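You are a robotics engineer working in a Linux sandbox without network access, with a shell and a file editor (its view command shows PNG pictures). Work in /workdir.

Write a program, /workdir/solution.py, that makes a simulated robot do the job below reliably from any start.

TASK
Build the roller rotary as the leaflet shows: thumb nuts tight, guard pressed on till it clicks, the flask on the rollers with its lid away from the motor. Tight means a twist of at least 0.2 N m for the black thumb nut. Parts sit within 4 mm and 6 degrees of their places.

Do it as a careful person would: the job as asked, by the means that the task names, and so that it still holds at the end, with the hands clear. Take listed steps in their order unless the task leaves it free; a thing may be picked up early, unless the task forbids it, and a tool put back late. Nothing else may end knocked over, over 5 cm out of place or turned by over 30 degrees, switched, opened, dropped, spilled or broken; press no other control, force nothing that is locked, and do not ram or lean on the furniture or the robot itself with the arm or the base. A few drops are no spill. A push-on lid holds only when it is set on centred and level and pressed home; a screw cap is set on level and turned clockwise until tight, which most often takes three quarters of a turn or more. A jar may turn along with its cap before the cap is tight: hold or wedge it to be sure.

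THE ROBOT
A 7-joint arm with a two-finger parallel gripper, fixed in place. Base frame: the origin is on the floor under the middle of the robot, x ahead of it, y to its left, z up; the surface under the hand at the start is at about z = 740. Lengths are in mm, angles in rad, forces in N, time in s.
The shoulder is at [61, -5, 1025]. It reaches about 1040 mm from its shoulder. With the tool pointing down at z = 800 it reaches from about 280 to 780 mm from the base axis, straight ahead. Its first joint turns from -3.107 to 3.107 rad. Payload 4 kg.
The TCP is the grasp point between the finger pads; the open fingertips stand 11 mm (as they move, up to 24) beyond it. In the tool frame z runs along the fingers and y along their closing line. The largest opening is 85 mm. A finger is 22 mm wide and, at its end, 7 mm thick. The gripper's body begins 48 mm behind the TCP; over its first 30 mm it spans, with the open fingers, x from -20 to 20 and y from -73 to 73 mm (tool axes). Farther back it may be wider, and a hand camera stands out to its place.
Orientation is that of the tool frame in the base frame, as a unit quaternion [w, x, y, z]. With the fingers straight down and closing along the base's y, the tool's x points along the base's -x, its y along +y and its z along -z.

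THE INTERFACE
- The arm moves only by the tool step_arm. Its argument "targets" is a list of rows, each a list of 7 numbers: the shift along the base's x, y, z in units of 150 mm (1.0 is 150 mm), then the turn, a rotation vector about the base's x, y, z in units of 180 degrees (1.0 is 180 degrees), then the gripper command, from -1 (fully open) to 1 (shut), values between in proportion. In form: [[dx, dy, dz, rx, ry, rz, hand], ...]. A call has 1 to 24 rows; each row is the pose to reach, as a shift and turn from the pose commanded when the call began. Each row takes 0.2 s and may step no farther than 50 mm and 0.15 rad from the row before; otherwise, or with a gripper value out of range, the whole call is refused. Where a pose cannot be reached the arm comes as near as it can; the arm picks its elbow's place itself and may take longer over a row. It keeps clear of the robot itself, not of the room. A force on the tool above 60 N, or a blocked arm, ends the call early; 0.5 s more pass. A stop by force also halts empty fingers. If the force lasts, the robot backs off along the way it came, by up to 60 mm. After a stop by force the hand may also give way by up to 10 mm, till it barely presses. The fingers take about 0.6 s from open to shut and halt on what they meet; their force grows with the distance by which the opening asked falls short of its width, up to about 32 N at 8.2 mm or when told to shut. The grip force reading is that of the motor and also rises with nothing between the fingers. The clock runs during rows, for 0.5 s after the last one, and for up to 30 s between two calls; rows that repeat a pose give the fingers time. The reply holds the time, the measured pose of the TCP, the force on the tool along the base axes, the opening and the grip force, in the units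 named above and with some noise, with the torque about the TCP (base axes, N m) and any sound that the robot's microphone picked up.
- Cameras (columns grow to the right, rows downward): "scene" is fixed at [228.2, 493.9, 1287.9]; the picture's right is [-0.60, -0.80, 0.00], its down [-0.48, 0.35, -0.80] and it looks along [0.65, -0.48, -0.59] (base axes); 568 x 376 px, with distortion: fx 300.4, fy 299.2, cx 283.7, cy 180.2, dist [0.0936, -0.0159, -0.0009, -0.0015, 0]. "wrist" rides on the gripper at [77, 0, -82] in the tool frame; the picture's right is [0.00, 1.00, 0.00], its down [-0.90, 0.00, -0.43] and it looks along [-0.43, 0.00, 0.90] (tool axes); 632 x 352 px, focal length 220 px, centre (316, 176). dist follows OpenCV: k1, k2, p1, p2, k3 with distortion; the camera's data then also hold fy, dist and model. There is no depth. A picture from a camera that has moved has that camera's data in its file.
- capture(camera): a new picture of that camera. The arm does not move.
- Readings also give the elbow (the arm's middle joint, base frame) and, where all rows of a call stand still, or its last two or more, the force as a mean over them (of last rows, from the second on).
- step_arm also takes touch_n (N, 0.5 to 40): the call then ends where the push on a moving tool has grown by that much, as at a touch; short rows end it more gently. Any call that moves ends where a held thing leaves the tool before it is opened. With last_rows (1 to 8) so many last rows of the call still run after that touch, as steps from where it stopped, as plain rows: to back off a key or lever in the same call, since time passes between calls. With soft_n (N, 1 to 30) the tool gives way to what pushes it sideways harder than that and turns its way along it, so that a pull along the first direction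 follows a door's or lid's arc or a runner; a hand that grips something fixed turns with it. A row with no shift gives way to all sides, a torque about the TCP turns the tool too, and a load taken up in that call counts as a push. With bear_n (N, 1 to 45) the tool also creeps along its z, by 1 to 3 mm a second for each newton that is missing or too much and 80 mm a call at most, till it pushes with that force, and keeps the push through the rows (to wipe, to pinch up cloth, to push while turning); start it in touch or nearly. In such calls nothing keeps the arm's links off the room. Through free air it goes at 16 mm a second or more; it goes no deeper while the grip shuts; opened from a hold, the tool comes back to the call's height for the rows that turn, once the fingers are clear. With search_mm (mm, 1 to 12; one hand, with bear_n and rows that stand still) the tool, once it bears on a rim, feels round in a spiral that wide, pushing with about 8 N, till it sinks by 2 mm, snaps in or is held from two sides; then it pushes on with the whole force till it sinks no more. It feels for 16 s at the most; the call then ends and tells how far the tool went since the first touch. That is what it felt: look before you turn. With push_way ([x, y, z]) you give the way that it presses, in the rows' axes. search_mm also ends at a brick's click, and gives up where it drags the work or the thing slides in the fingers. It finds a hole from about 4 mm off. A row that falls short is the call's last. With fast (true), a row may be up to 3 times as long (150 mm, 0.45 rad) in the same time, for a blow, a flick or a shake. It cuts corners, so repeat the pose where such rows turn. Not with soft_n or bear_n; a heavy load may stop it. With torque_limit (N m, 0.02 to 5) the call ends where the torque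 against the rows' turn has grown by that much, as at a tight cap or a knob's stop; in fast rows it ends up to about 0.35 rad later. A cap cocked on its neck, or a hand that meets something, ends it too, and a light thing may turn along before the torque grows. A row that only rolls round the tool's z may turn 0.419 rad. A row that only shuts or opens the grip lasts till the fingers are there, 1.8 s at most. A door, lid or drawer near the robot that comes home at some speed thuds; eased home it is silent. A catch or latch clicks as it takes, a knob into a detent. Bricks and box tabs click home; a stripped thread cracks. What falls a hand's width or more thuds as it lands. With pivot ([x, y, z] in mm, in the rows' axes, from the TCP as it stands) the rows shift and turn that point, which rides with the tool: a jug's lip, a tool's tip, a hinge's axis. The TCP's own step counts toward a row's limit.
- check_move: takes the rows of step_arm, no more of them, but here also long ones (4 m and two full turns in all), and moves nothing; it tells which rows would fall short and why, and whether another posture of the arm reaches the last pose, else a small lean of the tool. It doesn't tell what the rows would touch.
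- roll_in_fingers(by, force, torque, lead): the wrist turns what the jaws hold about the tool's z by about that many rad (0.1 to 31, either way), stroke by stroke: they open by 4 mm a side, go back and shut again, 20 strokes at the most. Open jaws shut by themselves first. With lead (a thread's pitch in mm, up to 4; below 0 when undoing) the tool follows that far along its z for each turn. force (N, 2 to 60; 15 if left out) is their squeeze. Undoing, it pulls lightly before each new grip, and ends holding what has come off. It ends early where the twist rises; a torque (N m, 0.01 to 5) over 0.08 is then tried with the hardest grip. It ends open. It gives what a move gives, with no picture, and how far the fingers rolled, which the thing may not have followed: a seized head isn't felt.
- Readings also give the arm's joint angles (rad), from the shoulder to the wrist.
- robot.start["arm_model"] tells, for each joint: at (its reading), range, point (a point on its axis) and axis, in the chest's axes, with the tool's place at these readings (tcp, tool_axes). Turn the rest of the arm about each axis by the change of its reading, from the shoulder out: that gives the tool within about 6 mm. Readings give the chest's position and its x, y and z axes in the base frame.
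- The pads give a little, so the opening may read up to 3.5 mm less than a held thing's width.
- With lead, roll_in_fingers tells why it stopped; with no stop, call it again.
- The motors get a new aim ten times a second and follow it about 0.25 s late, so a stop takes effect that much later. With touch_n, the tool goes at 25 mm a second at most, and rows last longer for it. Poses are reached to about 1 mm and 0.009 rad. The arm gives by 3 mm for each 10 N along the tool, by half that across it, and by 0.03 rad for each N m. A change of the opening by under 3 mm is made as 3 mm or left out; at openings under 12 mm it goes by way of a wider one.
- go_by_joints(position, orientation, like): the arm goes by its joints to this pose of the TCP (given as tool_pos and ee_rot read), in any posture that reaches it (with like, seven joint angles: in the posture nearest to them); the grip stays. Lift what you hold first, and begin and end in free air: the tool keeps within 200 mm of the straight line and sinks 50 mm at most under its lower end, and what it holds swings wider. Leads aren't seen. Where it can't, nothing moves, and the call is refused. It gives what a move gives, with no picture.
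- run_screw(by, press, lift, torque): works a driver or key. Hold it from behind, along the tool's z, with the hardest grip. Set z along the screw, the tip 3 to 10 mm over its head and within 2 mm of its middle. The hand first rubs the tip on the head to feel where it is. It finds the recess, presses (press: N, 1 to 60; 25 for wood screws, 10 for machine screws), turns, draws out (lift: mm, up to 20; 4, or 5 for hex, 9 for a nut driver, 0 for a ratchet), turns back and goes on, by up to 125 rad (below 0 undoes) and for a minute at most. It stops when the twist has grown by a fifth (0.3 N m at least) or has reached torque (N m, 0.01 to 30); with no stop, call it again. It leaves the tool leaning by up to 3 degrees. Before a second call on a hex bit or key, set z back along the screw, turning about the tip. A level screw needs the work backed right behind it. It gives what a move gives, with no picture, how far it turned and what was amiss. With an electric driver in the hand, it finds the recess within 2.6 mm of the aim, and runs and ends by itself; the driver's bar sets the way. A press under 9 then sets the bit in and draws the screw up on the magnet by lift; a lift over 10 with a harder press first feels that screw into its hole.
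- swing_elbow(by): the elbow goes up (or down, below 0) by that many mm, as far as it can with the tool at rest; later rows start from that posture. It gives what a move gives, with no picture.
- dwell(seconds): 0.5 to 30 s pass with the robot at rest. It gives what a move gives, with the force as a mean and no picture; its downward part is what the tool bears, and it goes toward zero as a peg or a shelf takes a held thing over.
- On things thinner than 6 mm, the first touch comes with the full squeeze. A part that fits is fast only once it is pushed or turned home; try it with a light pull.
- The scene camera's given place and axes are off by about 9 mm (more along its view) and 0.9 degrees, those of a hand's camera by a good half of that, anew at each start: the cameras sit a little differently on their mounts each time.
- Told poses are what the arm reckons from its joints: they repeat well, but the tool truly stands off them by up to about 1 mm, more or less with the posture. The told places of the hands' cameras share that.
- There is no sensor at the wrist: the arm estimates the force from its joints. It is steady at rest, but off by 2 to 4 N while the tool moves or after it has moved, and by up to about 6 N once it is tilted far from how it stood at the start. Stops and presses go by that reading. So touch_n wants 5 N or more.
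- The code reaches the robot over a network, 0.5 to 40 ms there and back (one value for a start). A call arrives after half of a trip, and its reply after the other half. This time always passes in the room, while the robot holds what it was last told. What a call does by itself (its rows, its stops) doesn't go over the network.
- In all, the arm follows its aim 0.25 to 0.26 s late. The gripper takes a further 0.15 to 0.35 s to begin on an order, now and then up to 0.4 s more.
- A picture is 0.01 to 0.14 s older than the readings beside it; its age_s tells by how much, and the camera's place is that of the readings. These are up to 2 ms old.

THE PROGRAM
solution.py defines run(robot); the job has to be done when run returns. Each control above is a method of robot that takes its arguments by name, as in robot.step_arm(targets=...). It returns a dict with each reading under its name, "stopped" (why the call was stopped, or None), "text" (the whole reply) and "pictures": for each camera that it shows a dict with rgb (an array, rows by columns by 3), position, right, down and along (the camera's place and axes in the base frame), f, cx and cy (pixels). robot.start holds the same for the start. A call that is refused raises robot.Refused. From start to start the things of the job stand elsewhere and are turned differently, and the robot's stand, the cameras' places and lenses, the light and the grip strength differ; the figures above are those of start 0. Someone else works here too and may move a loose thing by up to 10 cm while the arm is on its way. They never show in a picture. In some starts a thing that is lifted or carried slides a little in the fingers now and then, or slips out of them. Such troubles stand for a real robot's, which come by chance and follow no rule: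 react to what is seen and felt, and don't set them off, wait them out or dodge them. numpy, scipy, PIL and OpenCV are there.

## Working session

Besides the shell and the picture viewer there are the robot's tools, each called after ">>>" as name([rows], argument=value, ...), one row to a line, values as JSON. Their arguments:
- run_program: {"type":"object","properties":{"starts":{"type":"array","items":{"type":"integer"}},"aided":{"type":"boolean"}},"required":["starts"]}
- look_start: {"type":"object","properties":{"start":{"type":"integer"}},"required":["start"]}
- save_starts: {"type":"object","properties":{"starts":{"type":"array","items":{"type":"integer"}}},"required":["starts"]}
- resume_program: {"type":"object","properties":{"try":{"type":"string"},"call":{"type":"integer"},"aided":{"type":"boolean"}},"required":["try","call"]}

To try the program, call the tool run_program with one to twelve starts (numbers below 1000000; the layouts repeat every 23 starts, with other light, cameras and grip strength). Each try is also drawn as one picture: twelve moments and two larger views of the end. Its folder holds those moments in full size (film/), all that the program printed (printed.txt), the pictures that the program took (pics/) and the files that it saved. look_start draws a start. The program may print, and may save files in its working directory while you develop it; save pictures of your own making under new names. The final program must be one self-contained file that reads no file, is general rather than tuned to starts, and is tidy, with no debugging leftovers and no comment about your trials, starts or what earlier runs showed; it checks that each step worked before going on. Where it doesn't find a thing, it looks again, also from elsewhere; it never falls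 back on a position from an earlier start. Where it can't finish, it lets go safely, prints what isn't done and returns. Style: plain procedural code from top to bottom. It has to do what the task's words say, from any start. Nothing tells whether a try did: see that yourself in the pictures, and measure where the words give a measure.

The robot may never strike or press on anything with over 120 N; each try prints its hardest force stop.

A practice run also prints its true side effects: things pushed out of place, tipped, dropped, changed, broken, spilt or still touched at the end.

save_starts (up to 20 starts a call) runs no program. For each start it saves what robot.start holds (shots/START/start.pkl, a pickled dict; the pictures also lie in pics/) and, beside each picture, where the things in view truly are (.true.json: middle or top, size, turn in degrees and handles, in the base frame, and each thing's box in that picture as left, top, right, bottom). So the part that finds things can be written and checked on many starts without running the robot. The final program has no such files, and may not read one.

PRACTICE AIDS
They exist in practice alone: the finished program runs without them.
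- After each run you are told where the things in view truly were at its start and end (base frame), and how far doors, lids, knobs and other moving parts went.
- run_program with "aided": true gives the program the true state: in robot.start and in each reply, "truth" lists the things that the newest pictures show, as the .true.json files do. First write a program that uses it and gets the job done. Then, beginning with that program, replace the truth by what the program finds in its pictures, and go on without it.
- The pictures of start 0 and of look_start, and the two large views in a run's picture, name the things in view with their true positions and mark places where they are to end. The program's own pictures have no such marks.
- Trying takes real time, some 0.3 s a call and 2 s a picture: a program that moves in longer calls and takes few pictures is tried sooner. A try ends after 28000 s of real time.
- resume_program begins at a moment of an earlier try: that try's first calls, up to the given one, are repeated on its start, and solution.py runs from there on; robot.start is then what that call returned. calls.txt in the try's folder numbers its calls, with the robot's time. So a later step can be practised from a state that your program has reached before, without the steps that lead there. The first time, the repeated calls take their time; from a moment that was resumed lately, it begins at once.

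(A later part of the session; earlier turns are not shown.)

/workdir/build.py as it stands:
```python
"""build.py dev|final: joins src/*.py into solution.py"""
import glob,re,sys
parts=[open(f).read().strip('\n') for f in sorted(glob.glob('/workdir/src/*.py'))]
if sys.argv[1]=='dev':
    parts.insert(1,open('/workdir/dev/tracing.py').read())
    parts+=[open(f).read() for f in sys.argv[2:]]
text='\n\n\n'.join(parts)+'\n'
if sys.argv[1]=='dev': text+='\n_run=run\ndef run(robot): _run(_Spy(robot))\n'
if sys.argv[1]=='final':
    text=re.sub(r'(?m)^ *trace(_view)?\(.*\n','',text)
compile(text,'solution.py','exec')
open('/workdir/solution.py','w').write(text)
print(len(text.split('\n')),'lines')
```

>>> run_program(starts=[212,213,214,215,216,217,218,219,220,221,222,223])

```text
start 212: the program ran to its end; ended at 1443 s after 347 calls; force stops 0; side effects: none; picture: runs/030_start212/film.png
truly, at the start (base frame, mm): rotary base middle [608.0, 10.0, 780.0], turned -90.0 degrees; drive motor middle [375.0, -26.0, 761.0], turned -156.0 degrees; bearing block middle [717.0, -127.0, 765.0], turned 84.0 degrees; keeper bar middle [641.0, -265.0, 745.0], turned -153.0 degrees; bearing block middle [548.0, -237.0, 765.0], turned 93.0 degrees; keeper bar middle [672.0, -365.0, 745.0], turned 33.0 degrees; blue roller middle [603.0, 340.0, 765.0], turned -97.0 degrees; blue roller middle [665.0, 332.0, 765.0], turned -97.0 degrees; steel flask middle [408.0, 90.0, 767.0], turned -66.0 degrees; black thumb nut middle [498.0, 17.0, 750.0], turned -130.0 degrees; black thumb nut middle [709.0, -41.0, 750.0], turned -105.0 degrees; black thumb nut middle [395.0, -330.0, 750.0], turned 111.0 degrees; black thumb nut middle [554.0, -349.0, 750.0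], turned 63.0 degrees; wheel guard middle [357.0, -176.0, 751.0], turned 128.0 degrees
truly, at the end (base frame, mm): rotary base middle [608.0, 10.0, 780.0], turned -90.0 degrees; drive motor middle [608.0, 107.0, 773.0], turned -90.0 degrees; bearing block middle [608.0, 57.0, 777.0], turned -180.0 degrees; keeper bar middle [608.0, 57.0, 807.0], turned -180.0 degrees; bearing block middle [609.0, -107.0, 777.0], turned -180.0 degrees; keeper bar middle [608.0, -107.0, 807.0], turned 0.0 degrees; blue roller middle [630.0, -15.0, 793.0], turned -90.0 degrees; blue roller middle [588.0, -15.0, 793.0], turned -90.0 degrees; steel flask middle [609.0, -25.0, 826.0], turned -90.0 degrees; black thumb nut middle [651.0, 57.0, 822.0], turned -154.0 degrees; black thumb nut middle [565.0, 57.0, 822.0], turned -124.0 degrees; black thumb nut middle [651.0, -107.0, 822.0], turned 124.0 degrees; black thumb nut middle [565.0, -107.0, 822.0], turned 58.0 degrees; wheel guard middle [608.0, 84.0, 785.0], turned -90.0 degrees; rotary leaflet middle [872.0, -24.0, 873.0], turned -91.0 degrees; roller rest middle [670.0, 330.0, 749.0], turned -97.0 degrees
truly, parts that move: brown gift box lid flap turns from 90 (shut) to 0 (open) degrees: 0 at the start, 0 to 0 on the way, 0 at the end; brown gift box left lid wing turns from 90 (shut) to 0 (open) degrees: 0 at the start, 0 to 0 on the way, 0 at the end; brown gift box lid turns from 90 (shut) to 0 (open) degrees: 0 at the start, 0 to 0 on the way, 0 at the end
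Trouble with the guard clicked on: the arm was stopped on its way (stopped in row 24: the held thing left the tool; the commanded pose is now the measured one).
Trouble with the guard clicked on: the guard is not where it was.
The rotary is built.

start 213: the program ran to its end; ended at 1311 s after 320 calls; force stops 0; side effects: none; picture: runs/030_start213/film.png
truly, at the start (base frame, mm): rotary base middle [641.0, -55.0, 780.0], turned 73.0 degrees; drive motor middle [424.0, -200.0, 761.0], turned 77.0 degrees; bearing block middle [456.0, -32.0, 765.0], turned -169.0 degrees; keeper bar middle [647.0, -308.0, 745.0], turned -69.0 degrees; bearing block middle [674.0, -491.0, 765.0], turned -174.0 degrees; keeper bar middle [732.0, -392.0, 745.0], turned 56.0 degrees; blue roller middle [623.0, 151.0, 755.0], turned 176.0 degrees; blue roller middle [478.0, 308.0, 755.0], turned 88.0 degrees; steel flask middle [788.0, 176.0, 767.0], turned 12.0 degrees; black thumb nut middle [365.0, -7.0, 750.0], turned 111.0 degrees; black thumb nut middle [385.0, 61.0, 750.0], turned -148.0 degrees; black thumb nut middle [336.0, -367.0, 750.0], turned -82.0 degrees; black thumb nut middle [527.0, -266.0, 750.0], turned 179.0 degrees; wheel guard middle [542.0, -434.0, 751.0], turned -5.0 degrees; roller rest middle [725.0, 273.0, 749.0], turned -77.0 degrees
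truly, at the end (base frame, mm): rotary base middle [641.0, -56.0, 780.0], turned 73.0 degrees; drive motor middle [612.0, -148.0, 773.0], turned 73.0 degrees; bearing block middle [627.0, -100.0, 777.0], turned 163.0 degrees; keeper bar middle [627.0, -100.0, 807.0], turned -17.0 degrees; bearing block middle [676.0, 57.0, 777.0], turned 163.0 degrees; keeper bar middle [676.0, 57.0, 807.0], turned -17.0 degrees; blue roller middle [670.0, -36.0, 793.0], turned 73.0 degrees; blue roller middle [629.0, -23.0, 793.0], turned 73.0 degrees; steel flask middle [652.0, -22.0, 825.0], turned 73.0 degrees; black thumb nut middle [717.0, 43.0, 822.0], turned 80.0 degrees; black thumb nut middle [668.0, -113.0, 822.0], turned 157.0 degrees; black thumb nut middle [635.0, 69.0, 822.0], turned -47.0 degrees; black thumb nut middle [586.0, -88.0, 822.0], turned 168.0 degrees; wheel guard middle [619.0, -126.0, 785.0], turned 73.0 degrees; rotary leaflet middle [862.0, -66.0, 873.0], turned -92.0 degrees; roller rest middle [725.0, 273.0, 749.0], turned -77.0 degrees
truly, parts that move: brown gift box lid flap turns from 90 (shut) to 0 (open) degrees: 0 at the start, 0 to 0 on the way, 0 at the end; brown gift box lid turns from 90 (shut) to 0 (open) degrees: 0 at the start, 0 to 0 on the way, 0 at the end; brown gift box left lid wing turns from 90 (shut) to 0 (open) degrees: 0 at the start, 0 to 0 on the way, 0 at the end
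The rotary is built.

start 214: the program ran to its end; ended at 1643 s after 484 calls; force stops 0; side effects: none; picture: runs/030_start214/film.png
truly, at the start (base frame, mm): rotary base middle [661.0, 130.0, 780.0], turned -88.0 degrees; drive motor middle [526.0, -75.0, 761.0], turned -72.0 degrees; bearing block middle [666.0, -78.0, 765.0], turned -1.0 degrees; keeper bar middle [793.0, -174.0, 745.0], turned 2.0 degrees; bearing block middle [691.0, -134.0, 765.0], turned 1.0 degrees; keeper bar middle [727.0, -256.0, 745.0], turned 138.0 degrees; blue roller middle [433.0, 289.0, 755.0], turned 112.0 degrees; blue roller middle [664.0, 402.0, 765.0], turned -94.0 degrees; steel flask middle [793.0, 477.0, 767.0], turned 141.0 degrees; black thumb nut middle [761.0, -32.0, 750.0], turned -46.0 degrees; black thumb nut middle [647.0, -178.0, 750.0], turned 155.0 degrees; black thumb nut middle [586.0, -191.0, 750.0], turned -12.0 degrees; black thumb nut middle [536.0, 85.0, 750.0], turned 63.0 degrees; wheel guard middle [550.0, -322.0, 751.0], turned 126.0 degrees
truly, at the end (base frame, mm): rotary base middle [661.0, 130.0, 780.0], turned -88.0 degrees; drive motor middle [657.0, 226.0, 773.0], turned -88.0 degrees; bearing block middle [660.0, 177.0, 777.0], turned 2.0 degrees; keeper bar middle [659.0, 177.0, 807.0], turned 2.0 degrees; bearing block middle [666.0, 13.0, 777.0], turned 2.0 degrees; keeper bar middle [665.0, 12.0, 807.0], turned -178.0 degrees; blue roller middle [642.0, 106.0, 793.0], turned -88.0 degrees; blue roller middle [683.0, 105.0, 793.0], turned -88.0 degrees; steel flask middle [663.0, 95.0, 826.0], turned -88.0 degrees; black thumb nut middle [702.0, 178.0, 822.0], turned -35.0 degrees; black thumb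 nut middle [622.0, 11.0, 822.0], turned 119.0 degrees; black thumb nut middle [708.0, 14.0, 822.0], turned -17.0 degrees; black thumb nut middle [616.0, 175.0, 822.0], turned 44.0 degrees; wheel guard middle [658.0, 204.0, 785.0], turned -88.0 degrees; rotary leaflet middle [906.0, 181.0, 873.0], turned -94.0 degrees; roller rest middle [669.0, 400.0, 749.0], turned -94.0 degrees
truly, parts that move: brown gift box left lid wing turns from 90 (shut) to 0 (open) degrees: 0 at the start, 0 to 0 on the way, 0 at the end; brown gift box lid flap turns from 90 (shut) to 0 (open) degrees: 0 at the start, 0 to 0 on the way, 0 at the end
Trouble with the motor in its pocket: the arm was stopped on its way (stopped in row 12: the held thing left the tool; the commanded pose is now the measured one).
Trouble with a thumb nut tight: the nut did not come up (stopped in row 6: the held thing left the tool; the commanded pose is now the measured one).
Trouble with a thumb nut tight: the nut was not laid down (stopped in row 2: the held thing left the tool; the commanded pose is now the measured one).
Trouble with the guard clicked on: the guard did not come up (stopped in row 6: the held thing left the tool; the commanded pose is now the measured one).
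The rotary is built.

start 215: the program ran to its end; ended at 1304 s after 328 calls; force stops 0; side effects: none; picture: runs/030_start215/film.png
truly, at the start (base frame, mm): rotary base middle [695.0, 19.0, 780.0], turned -95.0 degrees; drive motor middle [546.0, 112.0, 761.0], turned -52.0 degrees; bearing block middle [495.0, -97.0, 765.0], turned 86.0 degrees; keeper bar middle [723.0, -429.0, 745.0], turned -155.0 degrees; bearing block middle [406.0, -164.0, 765.0], turned 73.0 degrees; keeper bar middle [549.0, -235.0, 745.0], turned -63.0 degrees; blue roller middle [588.0, 304.0, 765.0], turned -95.0 degrees; blue roller middle [649.0, 299.0, 765.0], turned -95.0 degrees; steel flask middle [721.0, 287.0, 780.0], turned -95.0 degrees; black thumb nut middle [479.0, 40.0, 750.0], turned 28.0 degrees; black thumb nut middle [725.0, -211.0, 750.0], turned 122.0 degrees; black thumb nut middle [506.0, 222.0, 750.0], turned 98.0 degrees; black thumb nut middle [636.0, -185.0, 750.0], turned 179.0 degrees; wheel guard middle [554.0, -403.0, 751.0], turned 154.0 degrees
truly, at the end (base frame, mm): rotary base middle [695.0, 19.0, 780.0], turned -95.0 degrees; drive motor middle [704.0, 116.0, 773.0], turned -95.0 degrees; bearing block middle [700.0, 66.0, 777.0], turned 175.0 degrees; keeper bar middle [684.0, -97.0, 807.0], turned 175.0 degrees; bearing block middle [685.0, -97.0, 777.0], turned 175.0 degrees; keeper bar middle [699.0, 66.0, 807.0], turned -5.0 degrees; blue roller middle [715.0, -7.0, 793.0], turned -95.0 degrees; blue roller middle [673.0, -4.0, 793.0], turned -95.0 degrees; steel flask middle [693.0, -17.0, 826.0], turned -95.0 degrees; black thumb nut middle [742.0, 62.0, 822.0], turned 16.0 degrees; black thumb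 nut middle [642.0, -94.0, 822.0], turned 113.0 degrees; black thumb nut middle [728.0, -102.0, 822.0], turned 41.0 degrees; black thumb nut middle [657.0, 69.0, 822.0], turned -176.0 degrees; wheel guard middle [702.0, 92.0, 785.0], turned -95.0 degrees; rotary leaflet middle [911.0, 86.0, 873.0], turned -92.0 degrees; roller rest middle [655.0, 297.0, 749.0], turned -95.0 degrees
truly, parts that move: brown gift box left lid wing turns from 90 (shut) to 0 (open) degrees: 0 at the start, 0 to 0 on the way, 0 at the end; brown gift box lid flap turns from 90 (shut) to 0 (open) degrees: 0 at the start, 0 to 0 on the way, 0 at the end; brown gift box lid turns from 90 (shut) to 0 (open) degrees: 0 at the start, 0 to 0 on the way, 0 at the end
Trouble with a keeper bar on its studs: the bar did not come up (stopped in row 6: the held thing left the tool; the commanded pose is now the measured one).
The rotary is built.

start 216: the program ran to its end; ended at 1344 s after 326 calls; force stops 0; side effects: none; picture: runs/030_start216/film.png
truly, at the start (base frame, mm): rotary base middle [564.0, 47.0, 780.0], turned -89.0 degrees; drive motor middle [543.0, -161.0, 761.0], turned -1.0 degrees; bearing block middle [685.0, -137.0, 765.0], turned -127.0 degrees; keeper bar middle [646.0, -233.0, 745.0], turned 6.0 degrees; bearing block middle [381.0, -172.0, 765.0], turned -96.0 degrees; keeper bar middle [673.0, -318.0, 745.0], turned -51.0 degrees; blue roller middle [354.0, 334.0, 755.0], turned -57.0 degrees; blue roller middle [607.0, 378.0, 765.0], turned -99.0 degrees; steel flask middle [688.0, 273.0, 767.0], turned 131.0 degrees; black thumb nut middle [688.0, 149.0, 750.0], turned -68.0 degrees; black thumb nut middle [403.0, -75.0, 750.0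], turned -127.0 degrees; black thumb nut middle [736.0, 71.0, 750.0], turned 82.0 degrees; black thumb nut middle [430.0, 110.0, 750.0], turned -85.0 degrees; wheel guard middle [506.0, -308.0, 751.0], turned 81.0 degrees
truly, at the end (base frame, mm): rotary base middle [564.0, 47.0, 780.0], turned -89.0 degrees; drive motor middle [563.0, 143.0, 773.0], turned -89.0 degrees; bearing block middle [563.0, 94.0, 777.0], turned -179.0 degrees; keeper bar middle [563.0, 94.0, 807.0], turned 1.0 degrees; bearing block middle [566.0, -70.0, 777.0], turned 1.0 degrees; keeper bar middle [566.0, -70.0, 807.0], turned 1.0 degrees; blue roller middle [585.0, 22.0, 793.0], turned -89.0 degrees; blue roller middle [544.0, 20.0, 793.0], turned -89.0 degrees; steel flask middle [565.0, 12.0, 826.0], turned -89.0 degrees; black thumb nut middle [523.0, -71.0, 822.0], turned -112.0 degrees; black thumb nut middle [521.0, 93.0, 822.0], turned -116.0 degrees; black thumb nut middle [609.0, -69.0, 822.0], turned 28.0 degrees; black thumb nut middle [607.0, 95.0, 822.0], turned -105.0 degrees; wheel guard middle [563.0, 121.0, 785.0], turned -89.0 degrees; rotary leaflet middle [873.0, 68.0, 873.0], turned -90.0 degrees; roller rest middle [612.0, 376.0, 749.0], turned -99.0 degrees
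truly, parts that move: brown gift box lid flap turns from 90 (shut) to 0 (open) degrees: 0 at the start, 0 to 0 on the way, 0 at the end; brown gift box left lid wing turns from 90 (shut) to 0 (open) degrees: 0 at the start, 0 to 0 on the way, 0 at the end
Trouble with the flask on the rollers: the flask did not come up (stopped in row 6: the held thing left the tool; the commanded pose is now the measured one).
The rotary is built.

start 217: the program ran to its end; ended at 1615 s after 537 calls; force stops 0; side effects: none; picture: runs/030_start217/film.png
truly, at the start (base frame, mm): rotary base middle [711.0, 12.0, 780.0], turned 77.0 degrees; drive motor middle [538.0, 150.0, 761.0], turned 99.0 degrees; bearing block middle [453.0, -37.0, 765.0], turned 165.0 degrees; keeper bar middle [563.0, -281.0, 745.0], turned 54.0 degrees; bearing block middle [537.0, -187.0, 765.0], turned 6.0 degrees; keeper bar middle [682.0, -394.0, 745.0], turned 71.0 degrees; blue roller middle [602.0, 393.0, 765.0], turned -116.0 degrees; blue roller middle [658.0, 365.0, 765.0], turned -116.0 degrees; steel flask middle [753.0, 392.0, 775.0], turned -130.0 degrees; black thumb nut middle [519.0, -95.0, 750.0], turned 178.0 degrees; black thumb nut middle [403.0, 221.0, 750.0], turned -109.0 degrees; black thumb nut middle [575.0, 78.0, 750.0], turned 32.0 degrees; black thumb nut middle [678.0, -242.0, 750.0], turned -4.0 degrees; wheel guard middle [780.0, -347.0, 751.0], turned 8.0 degrees; roller rest middle [662.0, 361.0, 749.0], turned -116.0 degrees
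truly, at the end (base frame, mm): rotary base middle [712.0, 12.0, 780.0], turned 77.0 degrees; drive motor middle [691.0, -83.0, 773.0], turned 77.0 degrees; bearing block middle [737.0, 125.0, 777.0], turned 168.0 degrees; keeper bar middle [702.0, -34.0, 807.0], turned -13.0 degrees; bearing block middle [702.0, -35.0, 777.0], turned -12.0 degrees; keeper bar middle [737.0, 126.0, 807.0], turned 167.0 degrees; blue roller middle [697.0, 39.0, 793.0], turned 78.0 degrees; blue roller middle [739.0, 32.0, 793.0], turned 78.0 degrees; steel flask middle [720.0, 46.0, 826.0], turned 78.0 degrees; black thumb nut middle [779.0, 117.0, 822.0], turned 174.0 degrees; black thumb nut middle [695.0, 135.0, 822.0], turned -142.0 degrees; black thumb nut middle [743.0, -44.0, 822.0], turned -139.0 degrees; black thumb nut middle [659.0, -25.0, 822.0], turned 0.0 degrees; wheel guard middle [696.0, -61.0, 785.0], turned 78.0 degrees; rotary leaflet middle [928.0, 52.0, 873.0], turned -90.0 degrees; roller rest middle [663.0, 361.0, 749.0], turned -116.0 degrees
truly, parts that move: brown gift box left lid wing turns from 90 (shut) to 0 (open) degrees: 0 at the start, 0 to 0 on the way, 0 at the end; brown gift box lid flap turns from 90 (shut) to 0 (open) degrees: 0 at the start, 0 to 0 on the way, 0 at the end; brown gift box lid turns from 90 (shut) to 0 (open) degrees: 0 at the start, 0 to 0 on the way, 0 at the end
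Trouble with the motor in its pocket: the arm was stopped on its way (stopped in row 10: the held thing left the tool; the commanded pose is now the measured one).
Trouble with a bearing block on its studs: the arm was stopped on its way (stopped in row 5: the held thing left the tool; the commanded pose is now the measured one).
Trouble with a thumb nut tight: the nut is not where it was.
Trouble with the guard clicked on: the guard did not click.
Trouble with the guard clicked on: the guard did not click.
Trouble with the guard clicked on: the guard did not click.
Not done: a bearing block on its studs.

start 218: the program ran to its end; ended at 1279 s after 307 calls; force stops 0; side effects: none; picture: runs/030_start218/film.png
truly, at the start (base frame, mm): rotary base middle [615.0, -55.0, 780.0], turned -85.0 degrees; drive motor middle [451.0, -262.0, 761.0], turned -47.0 degrees; bearing block middle [701.0, -260.0, 765.0], turned 33.0 degrees; keeper bar middle [406.0, -376.0, 745.0], turned -9.0 degrees; bearing block middle [421.0, -171.0, 765.0], turned -168.0 degrees; keeper bar middle [571.0, -264.0, 745.0], turned 25.0 degrees; blue roller middle [532.0, 246.0, 765.0], turned -87.0 degrees; blue roller middle [594.0, 249.0, 765.0], turned -87.0 degrees; steel flask middle [746.0, 301.0, 767.0], turned -98.0 degrees; black thumb nut middle [727.0, -15.0, 750.0], turned 50.0 degrees; black thumb nut middle [374.0, 60.0, 750.0], turned 167.0 degrees; black thumb nut middle [400.0, 191.0, 750.0], turned -120.0 degrees; black thumb nut middle [521.0, -381.0, 750.0], turned -98.0 degrees; wheel guard middle [417.0, -38.0, 751.0], turned 101.0 degrees; roller rest middle [599.0, 248.0, 749.0], turned -87.0 degrees
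truly, at the end (base frame, mm): rotary base middle [615.0, -55.0, 780.0], turned -85.0 degrees; drive motor middle [607.0, 41.0, 773.0], turned -85.0 degrees; bearing block middle [626.0, -172.0, 777.0], turned 5.0 degrees; keeper bar middle [625.0, -172.0, 807.0], turned 5.0 degrees; bearing block middle [611.0, -9.0, 777.0], turned -175.0 degrees; keeper bar middle [610.0, -9.0, 807.0], turned 5.0 degrees; blue roller middle [639.0, -79.0, 793.0], turned -85.0 degrees; blue roller middle [597.0, -82.0, 793.0], turned -85.0 degrees; steel flask middle [619.0, -92.0, 826.0], turned -85.0 degrees; black thumb nut middle [568.0, -13.0, 822.0], turned 65.0 degrees; black thumb nut middle [654.0, -5.0, 822.0], turned 133.0 degrees; black thumb nut middle [583.0, -176.0, 822.0], turned 162.0 degrees; black thumb nut middle [668.0, -168.0, 822.0], turned -87.0 degrees; wheel guard middle [608.0, 18.0, 785.0], turned -85.0 degrees; rotary leaflet middle [867.0, -16.0, 873.0], turned -90.0 degrees; roller rest middle [600.0, 248.0, 749.0], turned -87.0 degrees
truly, parts that move: brown gift box lid flap turns from 90 (shut) to 0 (open) degrees: 0 at the start, 0 to 0 on the way, 0 at the end
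The rotary is built.

start 219: the program ran to its end; ended at 1202 s after 308 calls; force stops 0; side effects: none; picture: runs/030_start219/film.png
truly, at the start (base frame, mm): rotary base middle [654.0, 74.0, 780.0], turned -88.0 degrees; drive motor middle [551.0, -393.0, 761.0], turned -21.0 degrees; bearing block middle [545.0, -35.0, 765.0], turned 93.0 degrees; keeper bar middle [742.0, -130.0, 745.0], turned -171.0 degrees; bearing block middle [816.0, -192.0, 765.0], turned 13.0 degrees; keeper bar middle [611.0, -151.0, 745.0], turned -156.0 degrees; blue roller middle [479.0, 419.0, 755.0], turned -99.0 degrees; blue roller middle [679.0, 398.0, 765.0], turned -97.0 degrees; steel flask middle [769.0, 124.0, 767.0], turned 102.0 degrees; black thumb nut middle [518.0, 53.0, 750.0], turned 77.0 degrees; black thumb nut middle [783.0, 9.0, 750.0], turned 65.0 degrees; black thumb nut middle [470.0, 126.0, 750.0], turned -29.0 degrees; black thumb nut middle [434.0, -222.0, 750.0], turned -47.0 degrees; wheel guard middle [732.0, -284.0, 751.0], turned 176.0 degrees; rotary leaflet middle [923.0, 58.0, 873.0], turned -91.0 degrees
truly, at the end (base frame, mm): rotary base middle [654.0, 74.0, 780.0], turned -88.0 degrees; drive motor middle [651.0, 171.0, 773.0], turned -89.0 degrees; bearing block middle [653.0, 121.0, 777.0], turned -179.0 degrees; keeper bar middle [652.0, 121.0, 807.0], turned -179.0 degrees; bearing block middle [657.0, -43.0, 777.0], turned 1.0 degrees; keeper bar middle [657.0, -43.0, 807.0], turned -179.0 degrees; blue roller middle [675.0, 49.0, 793.0], turned -89.0 degrees; blue roller middle [633.0, 47.0, 793.0], turned -89.0 degrees; steel flask middle [654.0, 39.0, 826.0], turned -89.0 degrees; black thumb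 nut middle [695.0, 122.0, 822.0], turned 69.0 degrees; black thumb nut middle [609.0, 120.0, 822.0], turned 89.0 degrees; black thumb nut middle [614.0, -44.0, 822.0], turned -65.0 degrees; black thumb nut middle [700.0, -42.0, 822.0], turned -40.0 degrees; wheel guard middle [652.0, 148.0, 785.0], turned -88.0 degrees; rotary leaflet middle [923.0, 58.0, 873.0], turned -91.0 degrees; roller rest middle [684.0, 396.0, 749.0], turned -97.0 degrees
truly, parts that move: brown gift box left lid wing turns from 90 (shut) to 0 (open) degrees: 0 at the start, 0 to 0 on the way, 0 at the end; brown gift box lid flap turns from 90 (shut) to 0 (open) degrees: 0 at the start, 0 to 0 on the way, 0 at the end
The rotary is built.

start 220: the program ran to its end; ended at 1404 s after 339 calls; force stops 0; side effects: none; picture: runs/030_start220/film.png
truly, at the start (base frame, mm): rotary base middle [606.0, 127.0, 780.0], turned -105.0 degrees; drive motor middle [722.0, -250.0, 761.0], turned 82.0 degrees; bearing block middle [538.0, -299.0, 765.0], turned 23.0 degrees; keeper bar middle [598.0, -226.0, 745.0], turned -1.0 degrees; bearing block middle [669.0, -112.0, 765.0], turned -47.0 degrees; keeper bar middle [355.0, -187.0, 745.0], turned 157.0 degrees; blue roller middle [559.0, 420.0, 765.0], turned -90.0 degrees; blue roller middle [348.0, 199.0, 755.0], turned 90.0 degrees; steel flask middle [821.0, 449.0, 767.0], turned -102.0 degrees; black thumb nut middle [627.0, 526.0, 750.0], turned 134.0 degrees; black thumb nut middle [467.0, -180.0, 750.0], turned 104.0 degrees; black thumb nut middle [486.0, -106.0, 750.0], turned -78.0 degrees; black thumb nut middle [406.0, 159.0, 750.0], turned 87.0 degrees; wheel guard middle [367.0, -81.0,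 751.0], turned 46.0 degrees; roller rest middle [628.0, 419.0, 749.0], turned -90.0 degrees
truly, at the end (base frame, mm): rotary base middle [606.0, 127.0, 780.0], turned -105.0 degrees; drive motor middle [632.0, 220.0, 773.0], turned -106.0 degrees; bearing block middle [576.0, 14.0, 777.0], turned -16.0 degrees; keeper bar middle [618.0, 172.0, 807.0], turned -16.0 degrees; bearing block middle [619.0, 172.0, 777.0], turned -15.0 degrees; keeper bar middle [575.0, 15.0, 807.0], turned 165.0 degrees; blue roller middle [620.0, 97.0, 793.0], turned -105.0 degrees; blue roller middle [580.0, 109.0, 793.0], turned -105.0 degrees; steel flask middle [598.0, 94.0, 826.0], turned -106.0 degrees; black thumb nut middle [534.0, 26.0, 822.0], turned 66.0 degrees; black thumb nut middle [616.0, 3.0, 822.0], turned 110.0 degrees; black thumb nut middle [577.0, 184.0, 822.0], turned -72.0 degrees; black thumb nut middle [660.0, 161.0, 822.0], turned 46.0 degrees; wheel guard middle [626.0, 198.0, 785.0], turned -106.0 degrees; rotary leaflet middle [844.0, 139.0, 873.0], turned -88.0 degrees; roller rest middle [627.0, 418.0, 749.0], turned -90.0 degrees
truly, parts that move: brown gift box lid flap turns from 90 (shut) to 0 (open) degrees: 0 at the start, 0 to 0 on the way, 0 at the end; brown gift box left lid wing turns from 90 (shut) to 0 (open) degrees: 0 at the start, 0 to 0 on the way, 0 at the end; brown gift box lid turns from 90 (shut) to 0 (open) degrees: 0 at the start, 0 to 0 on the way, 0 at the end
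The rotary is built.

start 221: the program ran to its end; ended at 2438 s after 1114 calls; force stops 0; side effects: none; picture: runs/030_start221/film.png
truly, at the start (base frame, mm): rotary base middle [708.0, 112.0, 780.0], turned -91.0 degrees; drive motor middle [516.0, -60.0, 761.0], turned 90.0 degrees; bearing block middle [556.0, 155.0, 765.0], turned -150.0 degrees; keeper bar middle [796.0, -202.0, 745.0], turned -179.0 degrees; bearing block middle [731.0, -121.0, 765.0], turned -15.0 degrees; keeper bar middle [520.0, -223.0, 745.0], turned -8.0 degrees; blue roller middle [557.0, 423.0, 765.0], turned -78.0 degrees; blue roller middle [617.0, 436.0, 765.0], turned -78.0 degrees; steel flask middle [753.0, 459.0, 767.0], turned 89.0 degrees; black thumb nut middle [552.0, 267.0, 750.0], turned -34.0 degrees; black thumb nut middle [807.0, 252.0, 750.0], turned 154.0 degrees; black thumb nut middle [606.0, 85.0, 750.0], turned 30.0 degrees; black thumb nut middle [581.0, -39.0, 750.0], turned -56.0 degrees; wheel guard middle [594.0, -131.0, 751.0], turned -136.0 degrees
truly, at the end (base frame, mm): rotary base middle [708.0, 112.0, 780.0], turned -91.0 degrees; drive motor middle [710.0, 208.0, 773.0], turned -92.0 degrees; bearing block middle [709.0, 158.0, 777.0], turned 179.0 degrees; keeper bar middle [709.0, 158.0, 807.0], turned 179.0 degrees; bearing block middle [705.0, -6.0, 777.0], turned -2.0 degrees; keeper bar middle [705.0, -6.0, 807.0], turned -1.0 degrees; blue roller middle [729.0, 85.0, 793.0], turned -92.0 degrees; blue roller middle [687.0, 86.0, 793.0], turned -91.0 degrees; steel flask middle [753.0, 459.0, 767.0], turned 89.0 degrees; black thumb nut middle [752.0, 157.0, 822.0], turned -79.0 degrees; black thumb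 nut middle [662.0, -4.0, 822.0], turned 68.0 degrees; black thumb nut middle [666.0, 160.0, 822.0], turned 5.0 degrees; black thumb nut middle [515.0, 203.0, 753.0], turned 102.0 degrees; wheel guard middle [594.0, -131.0, 751.0], turned -136.0 degrees; brown gift box left lid wing middle [622.0, -559.0, 741.0], turned to 0.0 degrees (shut 90.0, open 0.0); brown gift box lid flap middle [723.0, -470.0, 741.0], turned to 0.0 degrees (shut 90.0, open 0.0)
truly, parts that move: brown gift box left lid wing turns from 90 (shut) to 0 (open) degrees: 0 at the start, 0 to 0 on the way, 0 at the end; brown gift box lid flap turns from 90 (shut) to 0 (open) degrees: 0 at the start, 0 to 0 on the way, 0 at the end; brown gift box left back ear turns from 90 (shut) to 0 (open) degrees: 0 at the start, 0 to 0 on the way, 0 at the end
Trouble with a roller in its notches: no grasp was found for the roller where it lay.
Trouble with a thumb nut tight: the nut did not come up (stopped in row 6: the held thing left the tool; the commanded pose is now the measured one).
Trouble with a thumb nut tight: the nut does not go into its seat.
Trouble with a thumb nut tight: the nut does not go into its seat.
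Trouble with a thumb nut tight: the nut was not laid down (stopped in row 5: the force on the tool changed by as much as was asked; the commanded pose now lies on the row's line, as far along as the tool got).
Trouble with a thumb nut tight: the arm was stopped on its way (stopped in row 5: the held thing left the tool; the commanded pose is now the measured one).
Trouble with a thumb nut tight: the nut is not where it was.
Trouble with a thumb nut tight: no loose nut was found.
Trouble with a thumb nut tight: no loose nut was found.
Trouble with a thumb nut tight: no grasp was found for the nut where it lay.
Trouble with a thumb nut tight: no loose nut was found.
Trouble with a thumb nut tight: no loose nut was found.
Trouble with a thumb nut tight: no loose nut was found.
Trouble with a thumb nut tight: no loose nut was found.
Trouble with a thumb nut tight: no loose nut was found.
Trouble with a thumb nut tight: no loose nut was found.
Stopped: a thumb nut tight was tried 10 times.
Not done: a thumb nut tight; the guard clicked on; the flask on the rollers.

start 222: the program ran to its end; ended at 1351 s after 392 calls; force stops 0; side effects: none; picture: runs/030_start222/film.png
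truly, at the start (base frame, mm): rotary base middle [708.0, 160.0, 780.0], turned -90.0 degrees; drive motor middle [512.0, 13.0, 761.0], turned 54.0 degrees; bearing block middle [618.0, -92.0, 765.0], turned 73.0 degrees; keeper bar middle [707.0, -167.0, 745.0], turned -131.0 degrees; bearing block middle [659.0, -293.0, 765.0], turned -58.0 degrees; keeper bar middle [779.0, -59.0, 745.0], turned -42.0 degrees; blue roller middle [655.0, 464.0, 765.0], turned -88.0 degrees; blue roller middle [518.0, 507.0, 755.0], turned -96.0 degrees; steel flask middle [747.0, 350.0, 767.0], turned -170.0 degrees; black thumb nut middle [458.0, 200.0, 750.0], turned -122.0 degrees; black thumb nut middle [546.0, -73.0, 750.0], turned -101.0 degrees; black thumb nut middle [803.0, 278.0, 750.0], turned 36.0 degrees; black thumb nut middle [546.0, 102.0, 750.0], turned -64.0 degrees; wheel guard middle [378.0, -21.0, 751.0], turned 83.0 degrees; folded yellow t-shirt middle [20.0, 670.0, 790.0], turned 0.0 degrees; folded yellow t-shirt middle [18.0, 666.0, 770.0], turned 1.0 degrees
truly, at the end (base frame, mm): rotary base middle [708.0, 160.0, 780.0], turned -90.0 degrees; drive motor middle [708.0, 257.0, 773.0], turned -90.0 degrees; bearing block middle [708.0, 207.0, 777.0], turned 0.0 degrees; keeper bar middle [707.0, 43.0, 807.0], turned 180.0 degrees; bearing block middle [707.0, 43.0, 777.0], turned 0.0 degrees; keeper bar middle [708.0, 207.0, 807.0], turned 0.0 degrees; blue roller middle [687.0, 135.0, 793.0], turned -90.0 degrees; blue roller middle [728.0, 134.0, 793.0], turned -90.0 degrees; steel flask middle [708.0, 124.0, 826.0], turned -90.0 degrees; black thumb nut middle [665.0, 43.0, 822.0], turned -174.0 degrees; black thumb nut middle [751.0, 43.0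, 822.0], turned -108.0 degrees; black thumb nut middle [751.0, 207.0, 822.0], turned 11.0 degrees; black thumb nut middle [665.0, 207.0, 822.0], turned -88.0 degrees; wheel guard middle [708.0, 234.0, 785.0], turned -90.0 degrees; rotary leaflet middle [966.0, 145.0, 873.0], turned -94.0 degrees; roller rest middle [722.0, 465.0, 749.0], turned -88.0 degrees
truly, parts that move: brown gift box left lid wing turns from 90 (shut) to 0 (open) degrees: 0 at the start, 0 to 0 on the way, 0 at the end; brown gift box left back ear turns from 90 (shut) to 0 (open) degrees: 0 at the start, 0 to 0 on the way, 0 at the end; brown gift box lid flap turns from 90 (shut) to 0 (open) degrees: 0 at the start, 0 to 0 on the way, 0 at the end
Trouble with the motor in its pocket: the motor is not where it was.
Trouble with the guard clicked on: the guard did not click.
Trouble with the flask on the rollers: the base is not to be seen.
The rotary is built.

start 223: the program ran to its end; ended at 1458 s after 457 calls; force stops 0; side effects: none; picture: runs/030_start223/film.png
truly, at the start (base frame, mm): rotary base middle [608.0, 110.0, 780.0], turned -90.0 degrees; drive motor middle [718.0, -20.0, 761.0], turned -120.0 degrees; bearing block middle [544.0, -309.0, 765.0], turned 60.0 degrees; keeper bar middle [683.0, -168.0, 745.0], turned 146.0 degrees; bearing block middle [428.0, 9.0, 765.0], turned 61.0 degrees; keeper bar middle [401.0, -103.0, 745.0], turned 140.0 degrees; blue roller middle [545.0, 425.0, 765.0], turned -100.0 degrees; blue roller middle [606.0, 414.0, 765.0], turned -100.0 degrees; steel flask middle [448.0, 333.0, 767.0], turned 70.0 degrees; black thumb nut middle [717.0, 146.0, 750.0], turned -39.0 degrees; black thumb nut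 middle [550.0, -174.0, 750.0], turned 150.0 degrees; black thumb nut middle [502.0, 129.0, 750.0], turned 138.0 degrees; black thumb nut middle [504.0, -44.0, 750.0], turned 13.0 degrees; wheel guard middle [366.0, -227.0, 751.0], turned -173.0 degrees; roller rest middle [611.0, 412.0, 749.0], turned -100.0 degrees
truly, at the end (base frame, mm): rotary base middle [608.0, 110.0, 780.0], turned -90.0 degrees; drive motor middle [608.0, 207.0, 773.0], turned -90.0 degrees; bearing block middle [607.0, -6.0, 777.0], turned -180.0 degrees; keeper bar middle [608.0, 158.0, 807.0], turned 180.0 degrees; bearing block middle [608.0, 158.0, 777.0], turned 0.0 degrees; keeper bar middle [607.0, -6.0, 807.0], turned -180.0 degrees; blue roller middle [629.0, 86.0, 793.0], turned -90.0 degrees; blue roller middle [587.0, 87.0, 793.0], turned -90.0 degrees; steel flask middle [608.0, 74.0, 826.0], turned -90.0 degrees; black thumb nut middle [565.0, -6.0, 822.0], turned -76.0 degrees; black thumb nut middle [651.0, -7.0, 822.0], turned 137.0 degrees; black thumb nut middle [651.0, 157.0, 822.0], turned 116.0 degrees; black thumb nut middle [565.0, 158.0, 822.0], turned 8.0 degrees; wheel guard middle [608.0, 184.0, 785.0], turned -91.0 degrees; rotary leaflet middle [871.0, 100.0, 873.0], turned -89.0 degrees; roller rest middle [611.0, 412.0, 749.0], turned -100.0 degrees
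truly, parts that move: brown gift box left lid wing turns from 90 (shut) to 0 (open) degrees: 0 at the start, 0 to 0 on the way, 0 at the end; brown gift box lid flap turns from 90 (shut) to 0 (open) degrees: 0 at the start, 0 to 0 on the way, 0 at the end
Trouble with a thumb nut tight: the nut is not where it was.
Trouble with a thumb nut tight: the nut is not where it was.
Trouble with a thumb nut tight: the nut is not where it was.
Trouble with a thumb nut tight: the nut is not where it was.
Trouble with a thumb nut tight: the nut is not where it was.
Trouble with a thumb nut tight: the nut is not where it was.
Trouble with a thumb nut tight: the nut is not where it was.
Trouble with a thumb nut tight: the nut is not where it was.
Trouble with a thumb nut tight: the nut is not where it was.
Trouble with the guard clicked on: the arm was stopped on its way (stopped in row 8: the held thing left the tool; the commanded pose is now the measured one).
The rotary is built.
```

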